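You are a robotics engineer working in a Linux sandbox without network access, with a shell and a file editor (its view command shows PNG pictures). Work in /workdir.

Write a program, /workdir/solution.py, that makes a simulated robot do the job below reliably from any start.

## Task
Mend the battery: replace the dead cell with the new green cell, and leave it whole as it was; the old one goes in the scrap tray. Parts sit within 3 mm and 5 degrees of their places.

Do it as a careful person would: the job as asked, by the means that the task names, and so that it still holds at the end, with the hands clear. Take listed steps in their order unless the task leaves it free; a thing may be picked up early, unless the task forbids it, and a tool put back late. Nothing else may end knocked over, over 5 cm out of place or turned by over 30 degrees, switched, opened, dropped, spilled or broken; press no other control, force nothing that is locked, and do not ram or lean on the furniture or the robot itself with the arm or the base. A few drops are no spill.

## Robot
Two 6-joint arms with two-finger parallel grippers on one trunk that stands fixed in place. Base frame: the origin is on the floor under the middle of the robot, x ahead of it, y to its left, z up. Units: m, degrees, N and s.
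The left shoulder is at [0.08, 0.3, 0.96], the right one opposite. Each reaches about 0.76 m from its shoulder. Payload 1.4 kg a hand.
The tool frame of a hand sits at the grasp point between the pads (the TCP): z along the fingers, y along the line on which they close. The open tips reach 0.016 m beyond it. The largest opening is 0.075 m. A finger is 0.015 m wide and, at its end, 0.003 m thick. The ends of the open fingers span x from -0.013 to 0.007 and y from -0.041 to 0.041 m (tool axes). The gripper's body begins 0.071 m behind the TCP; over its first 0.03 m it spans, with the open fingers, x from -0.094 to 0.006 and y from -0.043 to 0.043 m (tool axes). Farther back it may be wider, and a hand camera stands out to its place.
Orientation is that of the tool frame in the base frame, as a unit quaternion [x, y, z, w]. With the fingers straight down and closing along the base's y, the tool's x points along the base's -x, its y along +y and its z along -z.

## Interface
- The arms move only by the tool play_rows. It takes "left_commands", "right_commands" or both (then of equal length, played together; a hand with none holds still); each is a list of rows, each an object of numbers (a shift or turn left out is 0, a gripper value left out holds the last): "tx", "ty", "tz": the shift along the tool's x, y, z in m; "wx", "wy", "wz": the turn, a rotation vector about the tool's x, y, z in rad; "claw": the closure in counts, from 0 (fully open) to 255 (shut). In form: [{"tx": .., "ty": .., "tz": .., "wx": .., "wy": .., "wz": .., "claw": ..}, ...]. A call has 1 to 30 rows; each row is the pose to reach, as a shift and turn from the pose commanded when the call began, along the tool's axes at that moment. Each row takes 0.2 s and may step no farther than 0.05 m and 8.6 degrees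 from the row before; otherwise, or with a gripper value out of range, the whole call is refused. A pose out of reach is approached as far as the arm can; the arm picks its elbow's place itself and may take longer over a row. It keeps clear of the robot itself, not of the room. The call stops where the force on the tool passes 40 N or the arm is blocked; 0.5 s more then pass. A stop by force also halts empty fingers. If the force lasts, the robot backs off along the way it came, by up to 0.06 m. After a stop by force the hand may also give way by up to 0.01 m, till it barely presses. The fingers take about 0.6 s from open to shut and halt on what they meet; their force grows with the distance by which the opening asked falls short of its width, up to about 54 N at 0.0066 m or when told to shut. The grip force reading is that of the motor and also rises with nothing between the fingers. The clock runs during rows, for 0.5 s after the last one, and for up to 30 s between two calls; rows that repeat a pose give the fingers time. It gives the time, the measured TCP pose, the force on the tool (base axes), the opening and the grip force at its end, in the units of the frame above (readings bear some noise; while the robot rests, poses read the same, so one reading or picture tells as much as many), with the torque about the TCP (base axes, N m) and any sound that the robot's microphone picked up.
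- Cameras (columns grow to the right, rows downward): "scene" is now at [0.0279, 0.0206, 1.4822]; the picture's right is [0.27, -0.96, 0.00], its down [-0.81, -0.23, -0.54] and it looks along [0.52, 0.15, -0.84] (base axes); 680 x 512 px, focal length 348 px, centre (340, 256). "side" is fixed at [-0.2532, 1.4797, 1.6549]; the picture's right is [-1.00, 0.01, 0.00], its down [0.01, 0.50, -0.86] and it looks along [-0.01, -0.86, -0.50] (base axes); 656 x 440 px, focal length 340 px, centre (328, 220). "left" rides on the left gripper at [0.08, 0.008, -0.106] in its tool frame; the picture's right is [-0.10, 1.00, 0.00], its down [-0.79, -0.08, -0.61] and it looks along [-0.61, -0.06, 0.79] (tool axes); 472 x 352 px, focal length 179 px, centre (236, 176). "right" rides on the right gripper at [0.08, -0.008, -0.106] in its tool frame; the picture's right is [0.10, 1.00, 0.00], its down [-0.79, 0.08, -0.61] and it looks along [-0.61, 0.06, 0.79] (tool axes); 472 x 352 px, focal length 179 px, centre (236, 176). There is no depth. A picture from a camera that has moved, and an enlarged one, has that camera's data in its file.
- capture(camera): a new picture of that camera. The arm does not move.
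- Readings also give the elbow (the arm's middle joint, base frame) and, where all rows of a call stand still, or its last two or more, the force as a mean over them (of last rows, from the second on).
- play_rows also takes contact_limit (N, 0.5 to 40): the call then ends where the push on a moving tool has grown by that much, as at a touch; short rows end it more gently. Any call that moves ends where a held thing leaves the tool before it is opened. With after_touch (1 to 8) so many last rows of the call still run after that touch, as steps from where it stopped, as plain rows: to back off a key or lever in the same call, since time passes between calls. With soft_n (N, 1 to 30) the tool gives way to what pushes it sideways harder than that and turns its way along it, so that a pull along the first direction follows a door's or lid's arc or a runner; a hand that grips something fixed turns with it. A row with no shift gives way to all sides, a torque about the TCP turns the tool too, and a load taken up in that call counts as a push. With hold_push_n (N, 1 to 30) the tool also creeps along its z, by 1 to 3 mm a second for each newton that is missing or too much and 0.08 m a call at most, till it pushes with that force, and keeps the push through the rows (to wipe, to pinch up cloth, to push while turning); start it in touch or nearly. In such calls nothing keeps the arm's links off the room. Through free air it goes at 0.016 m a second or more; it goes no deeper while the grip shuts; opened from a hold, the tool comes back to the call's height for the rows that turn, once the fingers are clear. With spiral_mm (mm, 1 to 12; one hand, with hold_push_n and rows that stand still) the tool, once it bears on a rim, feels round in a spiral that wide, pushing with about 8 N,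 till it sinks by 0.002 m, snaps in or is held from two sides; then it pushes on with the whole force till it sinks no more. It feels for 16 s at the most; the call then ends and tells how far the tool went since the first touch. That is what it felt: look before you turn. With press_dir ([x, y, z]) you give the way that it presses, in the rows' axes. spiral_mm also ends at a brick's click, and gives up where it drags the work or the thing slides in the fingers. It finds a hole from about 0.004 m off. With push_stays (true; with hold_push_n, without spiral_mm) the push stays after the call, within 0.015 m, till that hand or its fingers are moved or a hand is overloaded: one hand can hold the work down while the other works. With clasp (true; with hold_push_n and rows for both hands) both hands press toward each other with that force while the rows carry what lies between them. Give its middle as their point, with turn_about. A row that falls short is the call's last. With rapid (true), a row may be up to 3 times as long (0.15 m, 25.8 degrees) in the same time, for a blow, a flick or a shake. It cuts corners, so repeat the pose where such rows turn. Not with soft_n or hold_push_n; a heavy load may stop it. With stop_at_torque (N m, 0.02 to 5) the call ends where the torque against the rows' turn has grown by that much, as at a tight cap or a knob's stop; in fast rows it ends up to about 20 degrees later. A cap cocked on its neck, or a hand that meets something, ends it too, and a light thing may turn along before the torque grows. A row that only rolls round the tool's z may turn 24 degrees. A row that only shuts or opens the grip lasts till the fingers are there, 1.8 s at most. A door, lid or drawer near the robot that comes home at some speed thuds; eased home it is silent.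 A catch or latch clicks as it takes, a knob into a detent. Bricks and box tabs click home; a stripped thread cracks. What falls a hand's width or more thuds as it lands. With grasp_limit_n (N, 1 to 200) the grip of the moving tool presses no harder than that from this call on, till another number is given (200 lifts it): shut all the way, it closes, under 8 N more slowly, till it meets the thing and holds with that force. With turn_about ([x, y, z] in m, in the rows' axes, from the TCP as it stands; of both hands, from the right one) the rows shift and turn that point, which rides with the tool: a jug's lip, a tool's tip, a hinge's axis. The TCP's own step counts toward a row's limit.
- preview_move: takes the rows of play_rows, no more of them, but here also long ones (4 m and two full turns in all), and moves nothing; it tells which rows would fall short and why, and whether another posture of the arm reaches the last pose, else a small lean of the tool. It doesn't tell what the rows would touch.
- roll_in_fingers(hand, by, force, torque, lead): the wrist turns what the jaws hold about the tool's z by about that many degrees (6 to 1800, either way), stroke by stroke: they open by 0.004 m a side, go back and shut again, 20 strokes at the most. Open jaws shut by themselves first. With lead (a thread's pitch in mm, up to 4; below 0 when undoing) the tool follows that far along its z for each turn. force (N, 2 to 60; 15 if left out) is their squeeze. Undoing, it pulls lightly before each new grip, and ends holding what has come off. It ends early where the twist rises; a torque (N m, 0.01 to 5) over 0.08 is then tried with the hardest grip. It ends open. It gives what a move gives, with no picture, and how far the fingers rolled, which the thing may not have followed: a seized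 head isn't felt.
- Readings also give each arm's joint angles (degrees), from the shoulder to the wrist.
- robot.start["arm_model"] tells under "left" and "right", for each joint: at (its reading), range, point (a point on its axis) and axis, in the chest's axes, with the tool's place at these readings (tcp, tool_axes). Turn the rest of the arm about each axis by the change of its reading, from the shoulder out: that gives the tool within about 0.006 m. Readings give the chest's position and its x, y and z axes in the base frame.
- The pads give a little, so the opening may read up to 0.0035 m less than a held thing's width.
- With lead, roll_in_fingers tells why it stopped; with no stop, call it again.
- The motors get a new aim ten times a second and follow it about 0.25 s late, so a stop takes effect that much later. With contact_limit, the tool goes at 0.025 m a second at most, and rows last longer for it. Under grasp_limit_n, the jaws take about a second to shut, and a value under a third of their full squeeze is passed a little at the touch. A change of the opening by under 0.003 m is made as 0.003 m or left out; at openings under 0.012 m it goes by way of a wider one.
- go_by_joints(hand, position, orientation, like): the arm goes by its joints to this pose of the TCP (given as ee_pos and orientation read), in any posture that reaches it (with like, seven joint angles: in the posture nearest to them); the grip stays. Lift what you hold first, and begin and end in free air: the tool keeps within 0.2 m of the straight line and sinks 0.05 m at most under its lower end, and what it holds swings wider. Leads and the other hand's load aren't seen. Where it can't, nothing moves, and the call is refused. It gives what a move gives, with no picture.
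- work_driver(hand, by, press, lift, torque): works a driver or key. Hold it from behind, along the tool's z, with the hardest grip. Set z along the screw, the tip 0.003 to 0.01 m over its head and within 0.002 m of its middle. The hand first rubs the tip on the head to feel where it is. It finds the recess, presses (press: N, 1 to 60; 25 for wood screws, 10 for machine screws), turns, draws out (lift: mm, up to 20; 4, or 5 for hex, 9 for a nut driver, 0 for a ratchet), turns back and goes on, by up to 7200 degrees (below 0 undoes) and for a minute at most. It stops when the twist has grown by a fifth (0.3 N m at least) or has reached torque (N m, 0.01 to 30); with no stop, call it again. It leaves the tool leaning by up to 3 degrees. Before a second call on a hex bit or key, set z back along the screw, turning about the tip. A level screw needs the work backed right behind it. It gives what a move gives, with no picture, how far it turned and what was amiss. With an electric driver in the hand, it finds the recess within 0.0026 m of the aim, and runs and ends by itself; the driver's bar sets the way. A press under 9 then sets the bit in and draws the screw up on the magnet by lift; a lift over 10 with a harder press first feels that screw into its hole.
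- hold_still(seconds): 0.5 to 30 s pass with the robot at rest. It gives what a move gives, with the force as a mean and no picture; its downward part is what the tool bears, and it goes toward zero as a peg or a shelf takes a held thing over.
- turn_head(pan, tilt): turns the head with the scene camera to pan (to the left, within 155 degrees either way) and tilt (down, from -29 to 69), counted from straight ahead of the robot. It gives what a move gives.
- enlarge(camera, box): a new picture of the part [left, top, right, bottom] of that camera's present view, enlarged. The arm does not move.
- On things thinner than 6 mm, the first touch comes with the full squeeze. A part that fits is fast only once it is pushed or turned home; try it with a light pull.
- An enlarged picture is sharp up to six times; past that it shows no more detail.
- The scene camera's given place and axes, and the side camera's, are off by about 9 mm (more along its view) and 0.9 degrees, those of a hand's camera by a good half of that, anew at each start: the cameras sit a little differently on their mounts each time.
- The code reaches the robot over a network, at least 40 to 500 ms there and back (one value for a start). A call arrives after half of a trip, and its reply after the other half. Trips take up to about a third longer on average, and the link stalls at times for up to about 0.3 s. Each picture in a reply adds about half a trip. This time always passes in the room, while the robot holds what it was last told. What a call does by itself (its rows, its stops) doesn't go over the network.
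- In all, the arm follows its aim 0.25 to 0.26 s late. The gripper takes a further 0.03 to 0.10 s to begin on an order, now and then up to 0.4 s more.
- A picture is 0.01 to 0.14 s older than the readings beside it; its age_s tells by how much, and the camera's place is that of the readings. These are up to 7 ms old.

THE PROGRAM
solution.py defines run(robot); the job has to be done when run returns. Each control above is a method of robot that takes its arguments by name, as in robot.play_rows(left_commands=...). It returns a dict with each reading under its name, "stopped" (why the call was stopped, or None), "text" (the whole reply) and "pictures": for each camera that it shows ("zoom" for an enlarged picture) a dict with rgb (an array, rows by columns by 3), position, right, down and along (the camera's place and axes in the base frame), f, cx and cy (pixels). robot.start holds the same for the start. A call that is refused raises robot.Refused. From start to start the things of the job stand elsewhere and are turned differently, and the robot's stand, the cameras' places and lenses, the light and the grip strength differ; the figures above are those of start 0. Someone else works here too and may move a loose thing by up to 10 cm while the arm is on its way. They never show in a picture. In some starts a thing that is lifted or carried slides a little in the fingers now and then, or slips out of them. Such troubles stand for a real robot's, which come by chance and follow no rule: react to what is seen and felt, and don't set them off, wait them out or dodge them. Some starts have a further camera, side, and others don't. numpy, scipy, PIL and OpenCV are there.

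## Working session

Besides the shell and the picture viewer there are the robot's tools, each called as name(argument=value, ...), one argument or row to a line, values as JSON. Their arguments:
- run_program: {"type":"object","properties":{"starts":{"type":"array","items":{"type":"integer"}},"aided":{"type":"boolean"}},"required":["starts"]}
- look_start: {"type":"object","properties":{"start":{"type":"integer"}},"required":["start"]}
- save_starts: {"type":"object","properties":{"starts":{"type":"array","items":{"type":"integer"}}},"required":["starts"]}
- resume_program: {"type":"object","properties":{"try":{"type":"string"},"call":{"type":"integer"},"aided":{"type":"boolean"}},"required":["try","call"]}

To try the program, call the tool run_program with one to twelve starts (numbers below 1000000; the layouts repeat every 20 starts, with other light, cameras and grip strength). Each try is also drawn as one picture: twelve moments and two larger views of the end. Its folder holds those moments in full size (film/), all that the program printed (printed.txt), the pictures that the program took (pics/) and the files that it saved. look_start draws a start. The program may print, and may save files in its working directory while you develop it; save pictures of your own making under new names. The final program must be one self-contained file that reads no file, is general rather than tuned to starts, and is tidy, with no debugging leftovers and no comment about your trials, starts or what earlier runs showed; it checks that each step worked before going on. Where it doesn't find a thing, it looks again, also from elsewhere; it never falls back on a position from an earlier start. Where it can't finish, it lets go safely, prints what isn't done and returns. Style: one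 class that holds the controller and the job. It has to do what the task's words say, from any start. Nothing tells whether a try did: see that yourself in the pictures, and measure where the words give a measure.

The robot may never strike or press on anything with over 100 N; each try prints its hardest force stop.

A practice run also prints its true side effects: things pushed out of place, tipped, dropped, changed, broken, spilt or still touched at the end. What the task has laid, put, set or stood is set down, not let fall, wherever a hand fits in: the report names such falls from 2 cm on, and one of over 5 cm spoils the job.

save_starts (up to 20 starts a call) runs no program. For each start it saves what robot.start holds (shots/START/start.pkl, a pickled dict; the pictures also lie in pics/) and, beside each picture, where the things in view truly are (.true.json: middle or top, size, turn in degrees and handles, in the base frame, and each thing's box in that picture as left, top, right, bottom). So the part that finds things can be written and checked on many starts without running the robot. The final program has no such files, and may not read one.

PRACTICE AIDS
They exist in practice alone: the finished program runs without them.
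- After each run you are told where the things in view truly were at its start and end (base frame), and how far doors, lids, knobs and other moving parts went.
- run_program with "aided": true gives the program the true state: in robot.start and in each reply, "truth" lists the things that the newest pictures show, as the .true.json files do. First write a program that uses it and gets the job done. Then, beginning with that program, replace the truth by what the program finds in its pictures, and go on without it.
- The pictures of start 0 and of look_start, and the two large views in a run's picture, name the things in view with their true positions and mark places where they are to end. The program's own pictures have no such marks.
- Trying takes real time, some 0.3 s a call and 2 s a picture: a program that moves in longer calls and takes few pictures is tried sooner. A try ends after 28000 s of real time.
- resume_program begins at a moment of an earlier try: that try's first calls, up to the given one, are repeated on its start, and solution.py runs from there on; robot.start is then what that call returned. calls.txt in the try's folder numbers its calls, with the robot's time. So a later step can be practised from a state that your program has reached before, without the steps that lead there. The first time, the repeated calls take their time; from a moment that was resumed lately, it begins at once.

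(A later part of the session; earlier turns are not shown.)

```bash
cd /workdir && cat src/a_head.py
```

```text
"""Mends the battery: takes off its cover and clamp strip, swaps the dead cell for the new one and closes it again.

Every thing is a few coloured solids whose outlines are fitted to the pictures. One Kalman filter holds the places
of the things together with the errors of the cameras and the arms, so each look also calibrates the robot. Grasps,
places to put things and the ways between them are chosen on a height map of the bench, made from the same pictures.
"""
from itertools import combinations, product
from types import SimpleNamespace

import cv2
import numpy as np
from scipy.ndimage import distance_transform_edt
from scipy.spatial import ConvexHull
from scipy.spatial.transform import Rotation as Rot

TABLE_Z = 0.74
UP = np.array([0.0, 0.0, 1.0])
# ANY stands for a mirror or an unknown background: whatever differs from its neighbour. OTHER only hides things.
BENCH, BLACK, WHITE, GREEN, RED, BROWN, PINK, GREY, ANY, OTHER = range(10)
BENCH_RGB = np.array([100.0, 123.0, 144.0])
# Per colour: mean and spread of log(R/G) and of log(B/G), then the range of brightness.
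COLOURS = {BENCH: (-0.21, 0.07, 0.16, 0.07, 0.42, 1.5), BLACK: (0.02, 0.16, -0.03, 0.19, 0.0, 0.62),
           WHITE: (0.0, 0.07, -0.02, 0.08, 0.85, 9.0), GREEN: (-0.65, 0.36, -0.55, 0.30, 0.2, 2.2),
           RED: (1.2, 0.5, -0.08, 0.2, 0.25, 1.7), BROWN: (0.42, 0.17, -0.62, 0.30, 0.25, 1.7),
           PINK: (0.36, 0.13, 0.11, 0.08, 0.5, 2.0), GREY: (0.0, 0.1, 0.0, 0.12, 0.0, 0.9)}


# ---------------------------------------------------------------- geometry

def unit(v):
    return np.asarray(v, float) / np.linalg.norm(v, axis=-1, keepdims=True)


def turn(vector):
    return Rot.from_rotvec(vector).as_matrix()


def turn_of(R):
    return Rot.from_matrix(R).as_rotvec()


def about_z(degrees):
    return turn(np.multiply.outer(np.radians(degrees), UP))


def yaw_of(R):
    return np.degrees(np.arctan2(R[..., 1, 0], R[..., 0, 0]))


def wrap(degrees):
    return (degrees + 180.0) % 360.0 - 180.0


def skew(v):
    return np.cross(np.eye(3), v)


def poise(heading=0.0, lean=0.0, side=0.0):
    """Tool axes from above, its camera behind it as seen along the heading, the fingers tipped ahead and to the left."""
    angles = np.stack(np.broadcast_arrays(heading, side, -np.asarray(lean)), -1)
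    return Rot.from_euler("ZXY", angles, degrees=True).as_matrix() @ np.diag([-1.0, 1.0, -1.0])


# ---------------------------------------------------------------- shapes, given in mm

def hull(corners, colour, bevel=0.0):
    """A convex solid from its corners, grown by a rounded bevel."""
    corners = np.array(corners, float) / 1000.0
    shape = ConvexHull(corners)
    normals, creases = shape.equations[:, :3], []
    for i, neighbours in enumerate(shape.neighbors):
        for k, j in enumerate(neighbours):
            if j > i and normals[i] @ normals[j] < 0.9999:
                creases.append((*corners[np.delete(shape.simplices[i], k)], normals[i], normals[j]))
    planes = np.unique(shape.equations.round(7), axis=0) - [0, 0, 0, bevel / 1000.0]
    return SimpleNamespace(corners=corners, planes=planes, creases=creases, radius=bevel / 1000.0, colour=colour,
                           axis=None)


def box(x, y, z, colour, bevel=0.0):
    solid = hull(list(product(*[(min(span) + bevel, max(span) - bevel) for span in (x, y, z)])), colour, bevel)
    solid.corners = np.array(list(product(x, y, z))) / 1000.0
    return solid


def rod(x, radius, colour):
    """A cylinder round the x axis."""
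    axis = np.array([[x[0], 0, 0], [x[1], 0, 0]]) / 1000.0
    corners = np.array(list(product(x, (-radius, radius), (-radius, radius)))) / 1000.0
    planes = np.array([[-1, 0, 0, axis[0, 0]], [1, 0, 0, -axis[1, 0]]])
    return SimpleNamespace(corners=corners, planes=planes, creases=[], radius=radius / 1000.0, colour=colour, axis=axis)


def cell_shape(colour):
    """A cell about its middle; the red band marks its +x end, and the other end is bare metal."""
    return [rod((-32, 22.8), 9.25, colour), rod((22.8, 31.4), 9.25, RED), rod((31.4, 31.5), 9.2, colour),
            rod((-32.2, -32), 7.3, ANY)]


def shell_shape():
    """The shell about the middle of its underside, the connector toward +x: base, connector, board and end posts."""
    solids = [box((-124, 124), (-25, 25), (0, 8), BLACK, 1.2), box((120, 154), (-17, 17), (0, 16), BLACK, 1.4),
              box((-100, 100), (10.2, 21), (8, 9.5), GREEN)]
    for end in (-1, 1):
        solids.append(box((107.5 * end, 116 * end), (-14.5, 5.5), (8, 26.5), BLACK))
        solids.append(box((114 * end, 116 * end), (-14.5, 5.5), (26.5, 31), BLACK))
    return solids


def strip_shape():
    """The clamp strip about the middle of its underside: the part of the blade that shows white, and the handle."""
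    return [box((-113.3, 113.3), (-7, 7), (1.5, 3.1), WHITE, 0.3), box((-35.2, 35.2), (-6.2, 6.2), (3, 12.2), WHITE, 0.7)]


def cover_shape():
    """The cover about the middle of its rim, and its label."""
    return [box((-124, 124), (-25, 25), (0, 36), BLACK, 1.2), box((-75.2, 75.2), (-17.2, 17.2), (36, 36.1), WHITE)]


def tray_shape():
    """The tray about the middle of its underside: its floor, and its wall piece by piece."""
    ring = [(58.8, 35.5), (53, 41.3), (-53, 41.3), (-58.8, 35.5), (-58.8, -35.5), (-53, -41.3), (53, -41.3), (58.8, -35.5)]
    walls = [hull([(x * inward, y * inward, z) for x, y in pair for inward in (1, 0.96) for z in (1.2, 23.8)], RED, 1.2)
             for pair in zip(ring, ring[1:] + ring[:1])]
    return [box((-56, 56), (-38.5, 38.5), (0, 4), RED)] + walls


def finger_shape(width):
    """Both fingers in the tool's axes, at an opening given in m."""
    tip = [(x, y, 16) for x in (-3.5, 6.2) for y in (0, 2.6)]
    knuckle = [(-11.6, 0, 9), (6.6, 7.1, -10.5), (6.6, 0, -10.5)]
    root = [(5.7, 0, -56), (5.7, 26.9, -56), (-60.3, 0, -62), (-60.3, 8, -62)]
    return [hull([(x, side * (500 * width + y), z) for x, y, z in knuckle + rest], GREY)
            for side in (-1, 1) for rest in (tip, root)]


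def hand_shape():
    """The gripper's body, the wrist and the camera on its stalk, in the tool's axes."""
    return [box((-96, 10), (-46, 46), (-104, -54), OTHER), box((-115, -8), (-36, 36), (-250, -100), OTHER),
            box((-20, 94), (-22, 22), (-135, -110), OTHER)]


def trunk_shape():
    """The plate that the arms stand on, and their feet, in the base frame."""
    return [box((-70, 168), (-430, 430), (800, 874), OTHER)] + [box((15, 105), (y - 45, y + 45), (874, 1000), OTHER)
                                                                for y in (-300, 300)]


def points_of(solids):
    return np.vstack([solid.corners for solid in solids])


def corners_of(bodies):
    return np.vstack([body.p + points_of(body.solids) @ body.R.T for body in bodies])


def cloud_of(solids, step):
    """Points about that far apart all over some solids, their corners among them."""
    points = np.vstack([np.linspace(a, b, 2 + int(np.linalg.norm(a - b) / step))
                        for solid in solids for a, b in combinations(solid.corners, 2)])
    return np.vstack([points_of(solids), points[np.unique((points / step).round(), axis=0, return_index=True)[1]]])


def hand_cloud(width):
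    """Points all over the hand and its camera, at an opening given in m."""
    camera = box((73, 103), (-22, 22), (-130, -100), OTHER)
    return np.vstack([cloud_of(finger_shape(width), 0.012), cloud_of(hand_shape() + [camera], 0.035)])


# ---------------------------------------------------------------- pictures

def bench_gain(rgb):
    """Gains that give the bench top its standard colour, or None where too little of it shows."""
    pixels = cv2.blur(rgb, (3, 3))[::2, ::2].reshape(-1, 3).astype(float)
    r, g, b = pixels.T
    blue = (b > 1.1 * r) & (g > 1.06 * r) & (b > 0.98 * g) & (b < 1.9 * r) & (g > 55)
    return BENCH_RGB / np.median(pixels[blue], 0) if blue.mean() > 0.04 else None


def likeness(rgb):
    """How well balanced pixels match each colour, from 0 to 1, along a new last axis."""
    r, g, b = np.moveaxis(rgb + 4.0, -1, 0)
    u, v, light = np.log(r / g), np.log(b / g), (r + g + b - 12.0) / BENCH_RGB.sum()
    out = np.zeros(rgb.shape[:-1] + (OTHER + 1,), np.float32)
    for colour, (u0, du, v0, dv, dim, bright) in COLOURS.items():
        far = ((u - u0) / du) ** 2 + ((v - v0) / dv) ** 2
        out[..., colour] = np.clip(np.minimum(light - dim, bright - light) / 0.12 + 0.5, 0, 1) / (1 + (far / 3) ** 3)
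    out[..., BLACK] = np.maximum(out[..., BLACK], np.clip((0.3 - light) / 0.08, 0, 1))
    out[..., GREY] = np.maximum(out[..., GREY], out[..., BLACK])
    out[..., WHITE] = np.maximum(out[..., WHITE], np.clip((np.minimum(np.minimum(r, g), b) - 185) / 20, 0, 1))
    return out


def project(view, points):
    local = (np.asarray(points) - view.camera.p) @ view.camera.R
    return view.centre + view.f * local[..., :2] / np.maximum(local[..., 2:], 1e-3)


def rays(view, pixels):
    flat = (np.asarray(pixels, float) - view.centre) / view.f
    return unit(np.concatenate([flat, np.ones(flat.shape[:-1] + (1,))], -1) @ view.camera.R.T)


def inside(view, pixels, margin=0):
    return ((pixels >= margin) & (pixels <= view.size - 1 - margin)).all(-1)


def sample(image, pixels):
    flat = np.asarray(pixels, np.float32).reshape(len(pixels), -1, 2)
    out = cv2.remap(image, flat[..., 0], flat[..., 1], cv2.INTER_LINEAR, borderMode=cv2.BORDER_REPLICATE)
    return out.reshape(np.shape(pixels)[:-1] + image.shape[2:])


def bench_grid(centre, half, step, height):
    """Level points round a centre; the first index runs along x, the second along y."""
    ticks = np.arange(-round(half / step), round(half / step) + 1) * step
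    x, y = np.meshgrid(centre[0] + ticks, centre[1] + ticks, indexing="ij")
    return np.stack([x, y, np.full_like(x, height)], -1)


def cast(origin, ways, bodies):
    """Distance and colour of what each ray meets first; past the bodies lies the bench."""
    depth, colour = np.full(len(ways), 9.0), np.full(len(ways), BENCH)
    for body in bodies:
        start, all_ways = (origin - body.p) @ body.R, ways @ body.R
        for solid in body.solids:
            middle = solid.corners.mean(0)
            size = np.linalg.norm(solid.corners - middle, axis=1).max()
            close = np.flatnonzero((middle - start) @ (middle - start) - (all_ways @ (middle - start)) ** 2 < size ** 2)
            way = all_ways[close]
            rate = solid.planes[:, :3] @ way.T
            meet = -(solid.planes[:, :3] @ start + solid.planes[:, 3])[:, None] / np.where(rate == 0, 1e-12, rate)
            near, far = np.where(rate < 0, meet, -9.0).max(0), np.where(rate >= 0, meet, 9.0).min(0)
            if solid.axis is not None:
                square, half = (way[:, 1:] ** 2).sum(1) + 1e-12, way[:, 1:] @ start[1:]
                chord = np.sqrt(np.maximum(half ** 2 - square * (start[1:] @ start[1:] - solid.radius ** 2), 0))
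                near, far = np.maximum(near, (-half - chord) / square), np.minimum(far, (chord - half) / square)
            hit = (near < far) & (near > 0) & (near < depth[close])
            depth[close[hit]], colour[close[hit]] = near[hit], solid.colour
    return depth, colour


def outline(solid, eye, step):
    """Points and tangents along the outline of a solid as seen from the eye, in its body's axes."""
    points, tangents = [np.zeros((0, 3))], [np.zeros((0, 3))]
    lines = [(a, b, m + n) for a, b, m, n in solid.creases
             if ((eye - a) @ m > solid.radius) != ((eye - a) @ n > solid.radius)]
    if solid.axis is not None:
        angle = np.linspace(0, 2 * np.pi, int(np.clip(9 * solid.radius / step, 10, 36)), endpoint=False)
        ring = np.stack([0 * angle, np.cos(angle), np.sin(angle)], 1)
        for end, sign in zip(solid.axis, (-1, 1)):
            lines.append((*solid.axis, sign * np.cross([1, 0, 0], eye - end)))
            points.append(end + ring * solid.radius)
            tangents.append(np.cross([1, 0, 0], ring))
    for a, b, outward in lines:
        length, along = np.linalg.norm(b - a), unit(b - a)
        count = int(np.clip(length / step, 1, 60))
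        sight = eye - a - along * ((eye - a) @ along)
        side = unit(np.cross(along, sight))
        slant = min(solid.radius / np.linalg.norm(sight), 1.0)
        bulge = solid.radius * (side * np.sign(side @ outward) * np.sqrt(1 - slant ** 2) + unit(sight) * slant)
        points.append(a + bulge + np.outer((np.arange(count) + 0.7) / (count + 0.4), b - a))
        tangents.append(np.tile(along, (count, 1)))
    return np.vstack(points), np.vstack(tangents)


def expected_edge(view, body, scene, bench):
    """The points of a body's outline that should show between two colours; bench marks the bench on the map."""
    eye, finger = view.camera.p, body.solids[0].colour == GREY
    scale = view.f / np.linalg.norm(body.p - eye)
    parts = [outline(solid, (eye - body.p) @ body.R, 7 / scale) for solid in body.solids if solid.colour != OTHER]
    local, tangent = (np.vstack(column) for column in zip(*parts))
    world = body.p + local @ body.R.T
    pixel = project(view, world)
    along = project(view, world + 1e-4 * tangent @ body.R.T) - pixel
    keep = inside(view, pixel, 5) & (np.linalg.norm(along, axis=1) > 1e-4)
    local, world, pixel, normal = local[keep], world[keep], pixel[keep], unit(along[keep])[:, ::-1] * [1, -1]
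    across = pixel[:, None] + normal[:, None] * np.array([-3.5, -1.8, 0, 1.8, 3.5])[:, None]
    ways = rays(view, across)
    depth, colour = (a.reshape(-1, 5) for a in cast(eye, ways.reshape(-1, 3), scene))
    ground = eye + ways[:, 2] * (TABLE_Z - eye[2]) / np.minimum(ways[:, 2, 2:], -1e-3)
    unknown = (colour == BENCH) & (finger | ~bench[map_index(ground)])[:, None]
    colour[unknown] = ANY
    keep = ((depth[:, 2] > np.linalg.norm(world - eye, axis=1) - 0.003) & (colour != OTHER).all(1)
            & (colour[:, 0] == colour[:, 1]) & (colour[:, 3] == colour[:, 4]) & (colour[:, 1] != colour[:, 3])
            & ((colour == GREY).any(1) == finger) & ~np.isin(colour, (GREY, BLACK)).all(1))
    return SimpleNamespace(view=view, body=body, scale=scale, local=local[keep], pixel=pixel[keep], normal=normal[keep],
                           sides=colour[keep][:, [1, 3]], doubtful=unknown[keep].any(1))


def find_edge(edge, distance):
    """Looks across each expected point, up to that distance in m, for the step between its two colours.

    A soft step may be a shadow's, so its place counts for less.
    """
    edge.reach = reach = int(np.clip(distance * edge.scale, 2, 60))
    offsets, rows = np.arange(-reach - 4, reach + 5), np.arange(len(edge.pixel))
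    spots = edge.pixel[:, None] + edge.normal[:, None] * offsets[:, None]
    along = edge.normal[:, None, ::-1] * [1, -1]
    profile = sum(sample(edge.view.rgb, spots + k * along) for k in (-1.5, 0, 1.5)) / 3
    like = likeness(profile)
    shaded = (edge.sides != BLACK).all(1)
    like[shaded, :, BENCH] = like[shaded][..., [BENCH, GREY]].max(2)
    like[..., ANY] = 1 - like[rows, :, edge.sides.min(1)]
    before, after = (cv2.blur(like[rows, :, colours], (3, 1)) for colours in edge.sides.T)
    match = np.minimum(before[:, 1:-7], after[:, 7:-1])
    slope = np.linalg.norm(profile[:, 5:-3] - profile[:, 3:-5], axis=2)
    best = np.argmax(match * slope * (1 - 0.3 * (offsets[4:-4] / reach) ** 2), 1)
    window = profile[rows[:, None], best[:, None] + np.arange(1, 8)]
    step = window[:, 5:].mean(1) - window[:, :2].mean(1)
    rise = np.maximum((np.diff(window, axis=1) * step[:, None]).sum(2), 0)
    rise = np.maximum(rise - 0.2 * rise.max(1, keepdims=True), 0)
    shift = offsets[4:-4][best] + rise @ (np.arange(6) - 2.5) / (rise.sum(1) + 1e-9)
    edge.found = edge.pixel + edge.normal * shift[:, None]
    sharpness = slope[rows, best] / (np.linalg.norm(window[:, 6] - window[:, 0], axis=1) + 1e-9)
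    edge.blur = np.clip(1 + (0.58 - sharpness) / 0.03, 1, 6)
    edge.good = (match[rows, best] > 0.45) & (slope[rows, best] > 14) & inside(edge.view, edge.found, 3)
    return edge


def misfit(edge):
    """Per point: the error in pixels, its noise, and how it grows with a shift and turn of the body in its axes."""
    view, body = edge.view, edge.body
    world = body.p + edge.local @ body.R.T
    seen = (world - view.camera.p) @ view.camera.R
    slope = np.c_[edge.normal, -(edge.normal * seen[:, :2]).sum(1) / seen[:, 2]] * view.f / seen[:, 2:]
    slope = slope @ view.camera.R.T @ body.R
    error = ((project(view, world) - edge.found) * edge.normal).sum(1)
    return error, np.hypot(edge.blur, 0.0006 * view.f / seen[:, 2]), np.c_[slope, np.cross(edge.local, slope)]


def twist_of(frame):
    """Turns a shift and turn in a frame's axes into a twist about the base frame's origin."""
    return np.block([[frame.R, skew(frame.p) @ frame.R], [np.zeros((3, 3)), frame.R]])


def colour_map(view, grid, step):
    """The likeness of each colour at the points of a grid."""
    blur = 0.4 * step * view.f / np.linalg.norm(grid.mean((0, 1)) - view.camera.p)
    return likeness(sample(cv2.GaussianBlur(view.rgb, (0, 0), max(blur, 0.3)), project(view, grid)))


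def match_on_bench(view, parts, others, centre, radius, yaws):
    """The likeliest places of a thing, made of these parts, that lies on the bench: (score, middle, yaw), best first."""
    root, eye = parts[0], view.camera.p
    corners = np.vstack([(part.p + points_of(part.solids) @ part.R.T - root.p) @ root.R for part in parts])
    size = np.linalg.norm(corners[:, :2], axis=1).max()
    step, height = max(0.002, size / 40), TABLE_Z + 0.6 * np.ptp(corners[:, 2])
    patch = bench_grid(centre, size + np.ptp(corners[:, 2]) * 0.7 + 4 * step, step, height)
    grid = bench_grid(centre, step * (len(patch) // 2 + round(radius / step)), step, height)
    like = colour_map(view, grid, step)
    hidden = cast(eye, unit(grid - eye).reshape(-1, 3), others)[1].reshape(grid.shape[:2]) != BENCH
    like[hidden | ~inside(view, project(view, grid))] = 0.3
    ways, found = unit(patch - eye).reshape(-1, 3), []
    for yaw in yaws:
        at, R = np.r_[centre[:2], TABLE_Z - corners[:, 2].min()], about_z(yaw) @ root.R.T
        ghosts = [SimpleNamespace(p=at + R @ (part.p - root.p), R=R @ part.R, solids=part.solids) for part in parts]
        colour = cast(eye, ways, ghosts)[1].reshape(patch.shape[:2])
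        away = distance_transform_edt(colour == BENCH)
        colour[(away > 0) & ((away < 1.5) | (away > 4))] = OTHER
        masks = {c: (colour == c).astype(np.float32) for c in set(np.unique(colour)) - {ANY, OTHER}}
        weights = {c: min(mask.sum(), 400.0) ** 0.3 for c, mask in masks.items()}
        score = sum(cv2.matchTemplate(np.ascontiguousarray(like[..., c]), mask, cv2.TM_CCORR) * weights[c] / mask.sum()
                    for c, mask in masks.items()) / sum(weights.values())
        spot = np.unravel_index(np.argmax(score), score.shape)
        found.append((score[spot], at + np.r_[(np.array(spot) - len(score) // 2) * step, 0], yaw))
    return sorted(found, key=lambda entry: -entry[0])


# ---------------------------------------------------------------- the map of the bench

MAP_STEP = 0.004
MAP = bench_grid((0.45, 0.15), 0.5, MAP_STEP, TABLE_Z)
TALLEST, LOW, SHEET_SLOPE = 0.3, 0.016, 2.2


def map_index(points):
    index = np.clip(((points[..., :2] - MAP[0, 0, :2]) / MAP_STEP).round().astype(int), 0, len(MAP) - 1)
    return index[..., 0], index[..., 1]


def covered(shape, pixels):
    """A mask of the convex hull of some pixels."""
    outer = cv2.convexHull(np.clip(pixels, -9999, 9999).round().astype(np.int32))
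    return cv2.fillConvexPoly(np.zeros(shape, np.uint8), outer, 1) > 0


def shadow_of(points):
    """The part of the map that lies under the convex hull of some points."""
    return covered(MAP.shape[:2], np.stack(map_index(points)[::-1], -1))


def widen(image, radius):
    disc = cv2.getStructuringElement(cv2.MORPH_ELLIPSE, (2 * round(radius) + 1,) * 2)
    return cv2.dilate(image.astype(np.float32), disc)


def silhouette(view, bodies):
    mask = np.zeros(view.rgb.shape[:2], bool)
    for corners in [body.p + solid.corners @ body.R.T for body in bodies for solid in body.solids]:
        if ((corners - view.camera.p) @ view.camera.R[:, 2]).min() > 0.02:
            mask |= covered(mask.shape, project(view, corners))
    return mask


def clutter_in(view, things, trunk):
    """How high things other than these can stand on the map, going by one view.

    A spot in the air is free where the bench or a known thing shows behind it. Pink plates are low, as is what lies
    right by the trunk, and large white sheets lean back from their feet.
    """
    like, eye = likeness(cv2.blur(view.rgb, (3, 3))), view.camera.p
    scale = view.f / (eye[2] - TABLE_Z)
    clear = (like[..., BENCH] > 0.3) | (widen(silhouette(view, things), 2 + 0.005 * scale) > 0)
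    low = widen((like[..., PINK] > 0.5) | silhouette(view, [trunk]), 2 + 0.004 * scale) > 0
    tops = cv2.medianBlur(np.where(clear, 0.0, np.where(low, LOW, TALLEST)).astype(np.float32), 5)
    sheet = cv2.GaussianBlur(like[..., WHITE] * ~clear, (0, 0), 0.015 * scale)

    def seen(image, points, otherwise):
        pixels = project(view, points)
        return np.where(inside(view, pixels), sample(image, pixels), otherwise)

    heights, away = np.full(MAP.shape[:2], TALLEST), unit((MAP - eye) * [1, 1, 0] + 1e-9)
    for level in np.r_[np.arange(0.27, 0.03, -0.015), 0.024, LOW, 0.008, 0.0]:
        free = seen(tops, MAP + level * UP, TALLEST) < level + 0.001
        free |= (seen(sheet, MAP + level * UP, 0) > 0.5) & (seen(tops, MAP - away * level / SHEET_SLOPE, TALLEST) < 0.001)
        heights[free] = level
    return np.where(heights > 0, widen(heights, 2), 0)


def headroom(maps, chain, cloud, p, R):
    """Per height map and pose of an arm's tool: how far a cloud in its axes keeps above what the map shows.

    The motor on the wrist counts too; it sticks out away from the shoulder, however the hand is rolled.
    """
    wrist = p + R @ (-0.044, 0, -0.166)
    across = unit(np.cross(UP, wrist - chain.points[0]))
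    out = unit(np.cross(R[..., 2], across))
    motor = np.array(list(product((0.04, 0.086), (-0.03, 0, 0.03), (-0.03, 0.03))))
    points = np.concatenate([p[:, None] + cloud @ np.swapaxes(R, 1, 2),
                             wrist[:, None] + motor @ np.stack([out, across, np.cross(out, across)], 1)], 1)
    index = map_index(points)
    return np.array([(points[..., 2] - TABLE_Z - heights[index]).min(1) for heights in maps])


# ---------------------------------------------------------------- arms

def chain_of(model, chest):
    """An arm's joints; the elbow is kept bent, since a stretched arm is hard to control."""
    used = np.linalg.norm(model["axis"], axis=1) > 0.5
    limits = np.radians(model["range"])[used].T
    limits[0, 2] = np.radians(28)
    return SimpleNamespace(used=used, at=np.radians(model["at"])[used], limits=limits,
                           points=np.array(model["point"])[used] + chest, axes=unit(np.array(model["axis"])[used]),
                           p=np.array(model["tcp"]) + chest, R=turn(turn_of(np.array(model["tool_axes"]).T)))


def forward(chain, angles):
    """The tool's place and axes at these joint angles (one set or many), with the joints' places and axes."""
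    R = np.broadcast_to(np.eye(3), angles.shape[:-1] + (3, 3))
    shift, points, axes = np.zeros(R.shape[:-1]), [], []
    for point, axis, angle in zip(chain.points, chain.axes, np.moveaxis(angles - chain.at, -1, 0)):
        points.append(R @ point + shift)
        axes.append(R @ axis)
        R = R @ turn(np.multiply.outer(angle, axis))
        shift = points[-1] - R @ point
    return R @ chain.p + shift, R @ chain.R, np.stack(points, -2), np.stack(axes, -2)


def inverse(chain, p, R, seed=None):
    """Joint angles for tool poses (one or many), and how far in m they fall short. The place counts before the turn."""
    low, high = chain.limits if seed is None else (seed - 1, seed + 1)
    if seed is None:
        way, known = p - chain.points[0], chain.p - chain.points[0]
        seed = np.tile(np.radians([0.0, 40.0, 75.0, 50.0, 90.0, 0.0]), p.shape[:-1] + (1,))
        seed[..., 0] = chain.at[0] + chain.axes[0, 2] * (np.arctan2(way[..., 1], way[..., 0]) - np.arctan2(known[1], known[0]))
    angles = seed
    for _ in range(25):
        at, axes_now, points, axes = forward(chain, angles)
        error = np.concatenate([p - at, 0.1 * turn_of(R @ np.swapaxes(axes_now, -1, -2))], -1)
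        if np.abs(error).max(initial=0) < 1e-6:
            break
        slope = np.concatenate([np.cross(axes, at[..., None, :] - points), 0.1 * axes], -1)
        for _ in range(2):
            change = np.linalg.solve(slope @ np.swapaxes(slope, -1, -2) + 2e-5 * np.eye(6), slope @ error[..., None])[..., 0]
            slope[angles == np.where(change > 0, high, low)] = 0
        angles = np.clip(angles + change / np.maximum(1.0, np.abs(change).max(-1, keepdims=True) / 0.35), low, high)
    return angles, np.linalg.norm(error, axis=-1)


def limbs_of(chain, angles):
    """Rough bodies for the upper arm, the forearm and the wrist."""
    _, _, points, axes = forward(chain, angles)
    return [SimpleNamespace(p=a, R=np.c_[unit(b - a), axes[1], np.cross(unit(b - a), axes[1])],
                            solids=[box((-45, 1000 * np.linalg.norm(b - a) + 45), (-42, 42), depth, OTHER)])
            for a, b, depth in zip(points[1:], points[2:], ((-45, 45), (-35, 90), (-45, 45)))]


def claw_for(opening):
    return int(round(255 * np.clip(1 - opening / 0.075, 0, 1)))
```

```bash
cd /workdir && cat src/b_core.py
```

```text
# ---------------------------------------------------------------- the job

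# How far a frame may be from where it is thought to be: three shifts in mm, three turns in degrees.
FIXED = (0.02, 0.02, 0.02, 0.01, 0.01, 0.01)
SEATED = (0.3, 0.3, 0.2, 0.2, 0.1, 0.15)
LYING = (15, 15, 0.2, 0.1, 0.1, 6)
PROPPED = (15, 15, 3, 0.1, 5, 8)
NUDGED = (3, 3, 0, 0, 0, 1.5)
HELD = (4, 1, 3, 2, 5, 1.5)
SLID = (1, 0, 1, 0.2, 1.5, 0.2)
LOOSE = (3, 3, 3, 3, 2, 2)
FALLEN = (8, 8, 5, 8, 5, 8)
SLACK = (1.2, 1.2, 1.2, 0.5, 0.5, 0.5)
PICTURE_BIAS = (0.15, 0.15, 0.15, 0.08, 0.08, 0.08)
# Where the parts sit in the shell, and where the right hand holds it down: on top of the connector.
COVER_SEAT = (0.0, 0.0, 0.008)
STRIP_SEAT = (0.0, -0.0045, 0.0265)
CELL_SEATS = [(x, -0.0045, 0.0172) for x in (-0.07, 0.0, 0.07)]
PRESS_SPOT = (0.137, 0.0, 0.018)
# How the parts are handled. rest: the height of the origin when lying; waist: that of the grasp over the origin;
# pinch: how far past the TCP that point lies; opening and breadth: the fingers' gap before and in the grasp;
# hover: the height from which the part goes straight into its seat; pushes: what to try in turn till it is home;
# pull: where along it, and at what lean, it comes out of its catches.
FIRM = [dict(force=20), dict(force=25, spiral_mm=4), dict(force=30)]
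LIGHT = [dict(force=8, spiral_mm=3)]
COVER = dict(rest=0.0, waist=0.021, pinch=0.004, opening=0.075, breadth=0.05, hover=0.009, pushes=FIRM, pull=(0.06, 30))
STRIP = dict(rest=0.0, waist=0.008, pinch=0.011, opening=0.032, breadth=0.0125, hover=0.008, pushes=FIRM, pull=(0.015, 18))
CELL = dict(rest=0.00925, waist=0.0, pinch=0.012, opening=0.032, breadth=0.0185, hover=0.016, pushes=LIGHT, pull=None)
TRAY_INSIDE = np.array([0.055, 0.0375])
# The hands' poses out of the way, and the left hand's when it searches the bench.
PARKS = {"left": (np.array([0.22, 0.44, 0.97]), poise(20)), "right": (np.array([0.24, -0.18, 0.96]), poise(10))}
LOOKOUTS = [(np.array([0.3, y, 0.95]), poise(heading)) for y, heading in ((0.2, 70), (0.3, 0), (0.1, -30))]
# Margins round other things in m, and what it costs a hand to come within each.
MARGINS = {0.0: np.inf, 0.004: 10, 0.012: 1, 0.024: 1}
# Shares of a thing's outline that have to be found for it to count as seen, and as clearly seen.
FAIR_SCORE, GOOD_SCORE = 0.5, 0.65


def variance(spread):
    return np.r_[np.array(spread[:3]) / 1000.0, np.radians(spread[3:])] ** 2


class BatteryMender:
    """The controller and the job. A step that does not work raises RuntimeError."""

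    def __init__(self, robot):
        self.robot, self.reading, self.sounds = robot, robot.start, ""
        self.frames, self.things, self.cov = [], [], np.zeros((0, 0))
        self.trunk = SimpleNamespace(p=np.zeros(3), R=np.eye(3), solids=trunk_shape())
        self.clutter, self.bench = np.full(MAP.shape[:2], TALLEST), np.ones(MAP.shape[:2], bool)
        self.neck = self.add(None, FIXED)
        self.cameras = {"scene": self.add(self.neck, (7, 7, 9, 0.7, 0.7, 0.7))}
        self.lenses = dict(robot.start["pictures"])
        self.gains = dict.fromkeys(self.lenses, np.ones(3))
        self.neck.at, self.neck.axes = self.camera_pose(self.lenses["scene"])
        self.left, self.right = self.arms = [self.add_arm(hand) for hand in ("left", "right")]
        self.shell = self.add_thing("battery", shell_shape(), rest=0.0)
        self.cover = self.add_thing("cover", cover_shape(), COVER_SEAT, **COVER)
        self.strip = self.add_thing("clamp strip", strip_shape(), STRIP_SEAT, **STRIP)
        self.cells = [self.add_thing("cell", cell_shape(GREEN), seat, **CELL) for seat in CELL_SEATS]
        self.new_cell = self.add_thing("new cell", cell_shape(GREEN), **CELL)
        self.tray = self.add_thing("scrap tray", tray_shape(), rest=0.0)
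        self.dead_cell = self.home = None
        self.least_score = FAIR_SCORE
        self.note(robot.start)

    # ------------------------------------------------------------ what is known, and how well

    def add(self, parent, spread, solids=(), at=(0, 0, 0), axes=np.eye(3), chain=None):
        """A new frame, whose place in its parent's axes (with a chain: whose joints' errors) the filter estimates."""
        first = len(self.cov)
        frame = SimpleNamespace(slot=slice(first, first + 6), parent=parent, at=np.array(at, float), axes=axes,
                                solids=list(solids), chain=chain, errors=np.zeros(6))
        self.frames.append(frame)
        self.cov = np.pad(self.cov, (0, 6))
        self.cov[frame.slot, frame.slot] = np.diag(np.radians(spread) ** 2 if chain else variance(spread))
        return frame

    def add_thing(self, name, solids, seat=None, **handling):
        """A thing that lies somewhere on the bench, or a part that sits in its seat in the shell."""
        thing = self.add(self.shell, SEATED, solids, seat) if seat else self.add(None, LYING, solids)
        vars(thing).update(handling, name=name, known=bool(seat), seen=bool(seat), fast=bool(seat),
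                           seat=(thing.at, thing.axes))
        self.things.append(thing)
        return thing

    def add_arm(self, hand):
        chain = chain_of(self.reading["arm_model"][hand], np.array(self.reading["chest position"]))
        base = self.add(None, (4, 4, 4, 0.01, 0.01, 0.01))
        joints = self.add(base, (0.6, 0.6, 0.7, 2.5, 2.5, 2.5), chain=chain)
        tool = self.add(joints, SLACK, hand_shape())
        fingers = self.add(tool, FIXED)
        (p, R), (eye, axes) = self.tool_reading(hand), self.camera_pose(self.lenses[hand])
        mount = (eye - p) @ R, R.T @ axes
        self.cameras[hand] = self.add(tool, (4.5, 4.5, 4.5, 0.45, 0.45, 0.45), (), *mount)
        return SimpleNamespace(hand=hand, chain=chain, base=base, joints=joints, tool=tool, fingers=fingers, p=p, R=R,
                               mount=mount, aligned=False, grasp=None)

    @staticmethod
    def camera_pose(picture):
        return np.array(picture["position"]), turn(turn_of(np.stack([picture[k] for k in ("right", "down", "along")], 1)))

    def tool_reading(self, hand):
        return np.array(self.reading[hand + "_ee_pos"]), Rot.from_quat(self.reading[hand + "_orientation"]).as_matrix()

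    def note(self, reply):
        """Takes in a call's readings. What was learnt about an arm's slack fades as the arm moves."""
        self.reading = {**self.reading, **reply}
        self.sounds += str(reply.get("heard") or "")
        for arm in self.arms:
            p, R = self.tool_reading(arm.hand)
            keep = np.exp(-np.linalg.norm(p - arm.p) / 0.15 - np.linalg.norm(turn_of(R @ arm.R.T)))
            slot, arm.p, arm.R = arm.tool.slot, p, R
            arm.tool.at, arm.tool.axes = keep * arm.tool.at, turn(keep * turn_of(arm.tool.axes))
            self.cov[slot] *= keep
            self.cov[:, slot] *= keep
            self.cov[slot, slot] += np.diag(variance(SLACK)) * (1 - keep ** 2)
            seed = np.radians(self.reading[arm.hand + "_joint angles"])[arm.chain.used]
            arm.joints.angles = inverse(arm.chain, p, R, seed)[0]
            arm.width = self.reading[arm.hand + "_width"]
            arm.fingers.solids = finger_shape(arm.width)
        self.update()
        return reply

    def update(self):
        """Works out each frame's pose in the base frame (p, R), and how the filter's state moves it (J)."""
        world = SimpleNamespace(p=np.zeros(3), R=np.eye(3), J=np.zeros((6, len(self.cov))))
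        for frame in sorted(self.frames, key=lambda f: len(self.lineage(f))):
            parent = frame.parent or world
            frame.J = parent.J.copy()
            if frame.chain:
                frame.at, frame.axes, points, axes = forward(frame.chain, frame.angles + frame.errors)
                frame.J[:, frame.slot] = twist_of(parent) @ np.c_[np.cross(points, axes), axes].T
            frame.p, frame.R = parent.p + parent.R @ frame.at, parent.R @ frame.axes
            if not frame.chain:
                frame.J[:, frame.slot] = twist_of(frame)

    def lineage(self, frame):
        return [frame] + self.lineage(frame.parent) if frame else []

    def parts_of(self, thing):
        """The thing and all that sits in it."""
        return [thing] + [part for part in self.things if part.parent is thing]

    def whole_of(self, thing):
        return self.shell if thing.parent is self.shell else thing

    def holder_of(self, thing):
        return next((arm for arm in self.arms if thing.parent is arm.tool), None)

    def load_of(self, arm):
        return next((thing for thing in self.things if thing.parent is arm.tool), None)

    def seat_of(self, part, above=0.0):
        return self.shell.p + self.shell.R @ part.seat[0] + above * UP, self.shell.R @ part.seat[1]

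    def off_seat(self, part):
        """How far each end of a part is from its place, in the shell's axes."""
        (p, R), ends = self.seat_of(part), np.outer([-1, 1], [points_of(part.solids)[:, 0].max(), 0, 0])
        return (part.p - p + ends @ (part.R - R).T) @ self.shell.R

    def put(self, thing, parent, p, R, spread):
        """Gives a thing a new parent and a new pose in the base frame, and forgets what was known of the old one."""
        thing.parent = parent
        thing.at, thing.axes = ((p - parent.p) @ parent.R, parent.R.T @ R) if parent else (p, R)
        self.cov[thing.slot] = self.cov[:, thing.slot] = 0
        self.cov[thing.slot, thing.slot] = np.diag(variance(spread))
        self.update()

    def lay(self, thing, p, yaw):
        """Takes a thing to lie there on the bench; a cell may be propped on something low."""
        self.put(thing, None, np.r_[p[:2], TABLE_Z + thing.rest], about_z(yaw), PROPPED if thing.rest else LYING)

    def nudge(self, change):
        for frame in self.frames:
            own = change[frame.slot]
            if frame.chain:
                frame.errors = frame.errors + own
            else:
                frame.at, frame.axes = frame.at + frame.axes @ own[:3], frame.axes @ turn(own[3:])
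        self.update()

    def snapshot(self):
        return self.cov.copy(), [dict(vars(frame)) for frame in self.frames]

    def restore(self, snapshot):
        self.cov = snapshot[0].copy()
        for frame, state in zip(self.frames, snapshot[1]):
            vars(frame).update(state)

    # ------------------------------------------------------------ seeing

    def known_things(self):
        return [thing for thing in self.things if thing.known and self.whole_of(thing).known]

    def scene(self):
        return self.known_things() + [self.trunk] + [part for arm in self.arms for part in
                                                     [arm.tool, arm.fingers] + limbs_of(arm.chain, arm.joints.angles)]

    def shoot(self, camera, points=None):
        """A view from that camera, enlarged round these points if any are given."""
        lens, frame = self.lenses[camera], self.cameras[camera]
        size = np.array(lens["rgb"].shape[1::-1], float)
        if points is None:
            picture = self.note(self.robot.capture(camera=camera))["pictures"][camera]
        else:
            whole = SimpleNamespace(camera=frame, f=lens["f"], centre=np.array([lens["cx"], lens["cy"]]))
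            pixels = np.clip(project(whole, points), 0, size)
            pad = 0.04 * lens["f"] / np.linalg.norm(np.mean(points, 0) - frame.p)
            half = size * np.clip(((np.ptp(pixels, axis=0) + pad) / size).max(), 1 / 6, 1) / 2
            middle = np.clip((pixels.min(0) + pixels.max(0)) / 2, half, size - half)
            corners = np.r_[middle - half, middle + half].round().astype(int).tolist()
            picture = self.note(self.robot.enlarge(camera=camera, box=corners))["pictures"]["zoom"]
        eye, axes = self.camera_pose(picture)
        if camera == "scene":
            self.neck.at, self.neck.axes = eye, axes
            self.update()
        else:
            at, mounted = getattr(self, camera).mount
            R = axes @ mounted.T
            self.note({camera + "_ee_pos": eye - R @ at, camera + "_orientation": Rot.from_matrix(R).as_quat()})
        gain = bench_gain(picture["rgb"])
        self.gains[camera] = self.gains[camera] if gain is None else gain
        rgb = (picture["rgb"] * self.gains[camera]).astype(np.float32)
        return SimpleNamespace(rgb=rgb, camera=frame, f=picture["f"], size=np.array(rgb.shape[1::-1]),
                               centre=np.array([picture["cx"], picture["cy"]]) - 0.5)

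    def fit(self, views, things, reach, guess=None):
        """Corrects the filter till the things' outlines lie on the edges in the views, looking that far in m for them.

        A guess is a change of the state from which to begin. Returns the edges, each point marked as found or not.
        """
        stiffness, moved = np.linalg.inv(self.cov), np.zeros(len(self.cov)) if guess is None else guess.copy()
        self.nudge(moved)
        bodies = [body for body in self.things if body in things or body.parent in things]
        for distance in (reach, reach / 2, max(reach / 4, 0.002)):
            scene = self.scene()
            edges = [expected_edge(view, body, scene, self.bench) for view in views
                     for body in bodies + [arm.fingers for arm in self.arms if arm.tool is view.camera.parent]]
            edges = [find_edge(edge, distance) for edge in edges if len(edge.pixel)]
            for softness in (0.6, 0.35, 0.2, 0.1):
                matrix, pull = stiffness.copy(), stiffness @ moved
                for edge in edges:
                    error, noise, rows = misfit(edge)
                    weight = edge.good / noise ** 2 / (1 + (error / np.maximum(softness * edge.reach, 0.6 * noise)) ** 2) ** 2
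                    firm = rows.T @ (rows * weight[:, None])
                    ease = np.linalg.inv(np.eye(6) + firm * variance(PICTURE_BIAS))
                    link = np.linalg.solve(twist_of(edge.body), edge.body.J - edge.view.camera.J)
                    matrix += link.T @ ease @ firm @ link
                    pull += link.T @ ease @ rows.T @ (weight * error)
                change = -np.linalg.solve(matrix, pull)
                self.nudge(change)
                moved += change
        self.cov = np.linalg.inv((matrix + matrix.T) / 2)
        for edge in edges:
            error, noise, rows = misfit(edge)
            edge.good &= np.abs(error) < 2 * noise
            edge.across = np.abs(rows[:, 0]) > np.abs(rows[:, 1])
            edge.telling = edge.good | ~edge.doubtful
        return edges

    def score(self, thing, edges, trust=0):
        """The share of a thing's expected outline that was found; the edges that run across it count for half.

        So many points are taken on trust, which lets a thing pass that is hidden.
        """
        counts = np.zeros((2, 2))
        for edge in edges:
            if edge.body in self.parts_of(thing):
                np.add.at(counts, (edge.across.astype(int), edge.good.astype(int)), edge.telling)
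        return np.sqrt(np.prod((counts[:, 1] + [0, 1] + trust) / (counts.sum(1) + [1, 2] + trust)))

    def views_of(self, things, arm=None):
        return [self.shoot("scene", corners_of(things))] + ([self.shoot(arm.hand)] if arm else [])

    def missing_in(self, views, things, untouched=None):
        """Fits the things in the views, and returns those that do not show where they should."""
        before, fits = self.snapshot(), []
        for reach, doubt, favour in ((0.004, 1, 0.04), (0.012, 9, 0.0)):
            for thing in things:
                spread = SLID if self.holder_of(thing) else FIXED if thing.parent or thing is untouched else NUDGED
                self.cov[thing.slot, thing.slot] += doubt * np.diag(variance(spread))
            edges = self.fit(views, things, reach)
            fits.append((favour, np.array([self.score(thing, edges, trust=3) for thing in things]), self.snapshot()))
            self.restore(before)
        _, scores, state = max(fits, key=lambda fit: fit[0] + np.log(fit[1]).sum())
        missing = [thing for thing, score in zip(things, scores) if score < self.least_score]
        if not missing:
            self.restore(state)
            return []
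        rest = [thing for thing in things if thing not in missing]
        return missing + (self.missing_in(views, rest, untouched) if rest else [])

    @staticmethod
    def report(missing):
        for thing in missing:
            thing.known = False
        if missing:
            raise RuntimeError(f"the {missing[0].name} is not where it should be")

    def look(self, things, arm=None, untouched=None):
        """Fits the things in new pictures from the head and that arm's hand, and checks that they are there."""
        views = self.views_of(things, arm)
        self.report(self.missing_in(views, things, untouched))
        return views

    def look_round(self, arm=None):
        """Checks that nobody has moved what lies on the bench, and fits what the hand holds as well as it shows."""
        things = [thing for thing in self.known_things() if thing.parent is not self.shell]
        self.report([thing for thing in self.missing_in(self.views_of(things, arm), things) if not self.holder_of(thing)])

    def align_eye(self, arm, thing):
        """The first look of a hand's camera, when the arm may still be degrees off: the thing is searched for."""
        view, yaw = self.shoot(arm.hand), yaw_of(thing.R)
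        _, middle, seen = match_on_bench(view, self.parts_of(thing), [arm.tool, arm.fingers], thing.p, 0.055,
                                         yaw + np.arange(-12, 13, 3))[0]
        link = np.linalg.solve(twist_of(thing), thing.J - view.camera.J)[[0, 1, 5]]
        off = np.r_[((middle - thing.p) @ thing.R)[:2], np.radians(seen - yaw)]
        before, fits = self.snapshot(), []
        guess = self.cov @ link.T @ np.linalg.solve(link @ self.cov @ link.T, off)
        for share, reach in product((1, 0), (0.012, 0.025)):
            fits.append((self.score(thing, self.fit([view], [thing], reach, share * guess)), self.snapshot()))
            self.restore(before)
        score, state = max(fits, key=lambda fit: fit[0])
        self.report([thing] if score < self.least_score else [])
        self.restore(state)
        arm.aligned = True

    def search(self, thing, camera, centre, radius, least=FAIR_SCORE):
        """Looks for a thing within a radius round a spot on the bench, and tells whether it was found."""
        thing.known = False
        view = self.shoot(camera, bench_grid(centre, radius, radius, TABLE_Z).reshape(-1, 3) if camera == "scene" else None)
        length, breadth = points_of(thing.solids).max(0)[:2]
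        span = 90 if thing in (self.cover, self.strip, self.tray) else 180
        yaws = yaw_of(thing.R) + np.arange(-span, span, min(np.degrees(breadth / length), 10))
        others = [body for body in self.scene() if body is not self.tray or thing is not self.dead_cell]
        guesses = match_on_bench(view, self.parts_of(thing), others, centre, radius, yaws)
        before, tried, found = self.snapshot(), [], []
        for match, p, yaw in guesses:
            if match < max(0.4, guesses[0][0] - 0.15) or len(tried) == 4:
                break
            if all(np.linalg.norm(p - q) > 0.02 or abs(wrap(yaw - other)) > 30 for q, other in tried):
                tried.append((p, yaw))
                self.lay(thing, p, yaw)
                thing.known = thing.seen = True
                score = self.score(thing, self.fit([self.shoot(camera, corners_of([thing]))], [thing], 0.012))
                if score > least:
                    found.append((match + score, self.snapshot()))
                self.restore(before)
        if found:
            self.restore(max(found, key=lambda entry: entry[0])[1])
        return thing.known

    def search_shell(self, part, arm):
        """Looks for a part that may have fallen on the shell: in its seat, or below where it was last."""
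        if part in (self.shell, self.tray) or np.linalg.norm((part.p - self.shell.p)[:2]) > 0.13:
            return False
        views, before, found = self.views_of([self.shell, part], arm), self.snapshot(), []
        p, R = self.seat_of(part)
        for pose in [(p, R)] + [(np.r_[part.p[:2], p[2] + above], part.R) for above in (0.002, 0.016)]:
            self.put(part, self.shell, *pose, FALLEN)
            part.known = True
            found.append((self.score(part, self.fit(views, [self.shell], 0.012)), self.snapshot()))
            self.restore(before)
        score, state = max(found, key=lambda entry: entry[0])
        if score > GOOD_SCORE:
            self.restore(state)
        return part.known

    def find(self, thing):
        """Searches for a thing: round its last place, then all over the bench with the arms away, then from elsewhere."""
        near = [arm for arm in self.arms if arm.aligned and not self.parked(arm)]
        if thing.seen and (self.search_shell(thing, near[0] if near else None) or any(
                self.search(thing, camera, thing.p, 0.13, GOOD_SCORE) for camera in ["scene"] + [arm.hand for arm in near])):
            return
        self.park(*self.arms)
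        if self.search(thing, "scene", MAP.mean((0, 1)), 0.33):
            return
        for p, R in LOOKOUTS:
            self.travel(self.left, p, R)
            if self.search(thing, "left", p - 0.06 * R[:, 0], 0.2) or self.search(thing, "scene", MAP.mean((0, 1)), 0.45):
                return
        raise RuntimeError(f"the {thing.name} cannot be found")

    def sort_cells(self, views):
        """Tells the dead cell from the green ones by its colour, and which way each cell's red band points."""
        ring = [(y, z) for y in (-0.005, 0, 0.005) for z in (-0.002, 0.005)]

        def share(cell, along, colour):
            points, shares = cell.p + np.array([(x, *rest) for x in along for rest in ring]) @ cell.R.T, []
            for view in views:
                pixels = project(view, points)
                met = cast(view.camera.p, unit(points - view.camera.p), self.scene())[1]
                shares += list(likeness(sample(view.rgb, pixels))[inside(view, pixels) & np.isin(met, (GREEN, RED, BROWN)), colour])
            return np.mean(shares) if shares else 0.5

        greens = np.array([share(cell, np.linspace(-0.018, 0.018, 9), GREEN) for cell in self.cells])
        if greens.min() > 0.4 * np.median(greens):
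            raise RuntimeError("no cell looks dead")
        for cell in self.cells:
            if share(cell, [-0.029, -0.027, -0.025], RED) > share(cell, [0.025, 0.027, 0.029], RED) + 0.3:
                cell.seat = (cell.seat[0], cell.seat[1] @ about_z(180))
                self.put(cell, self.shell, *self.seat_of(cell), SEATED)
        self.dead_cell = self.cells[np.argmin(greens)]
        self.dead_cell.name, self.dead_cell.solids = "dead cell", cell_shape(BROWN)
        self.new_cell.seat = self.dead_cell.seat
```

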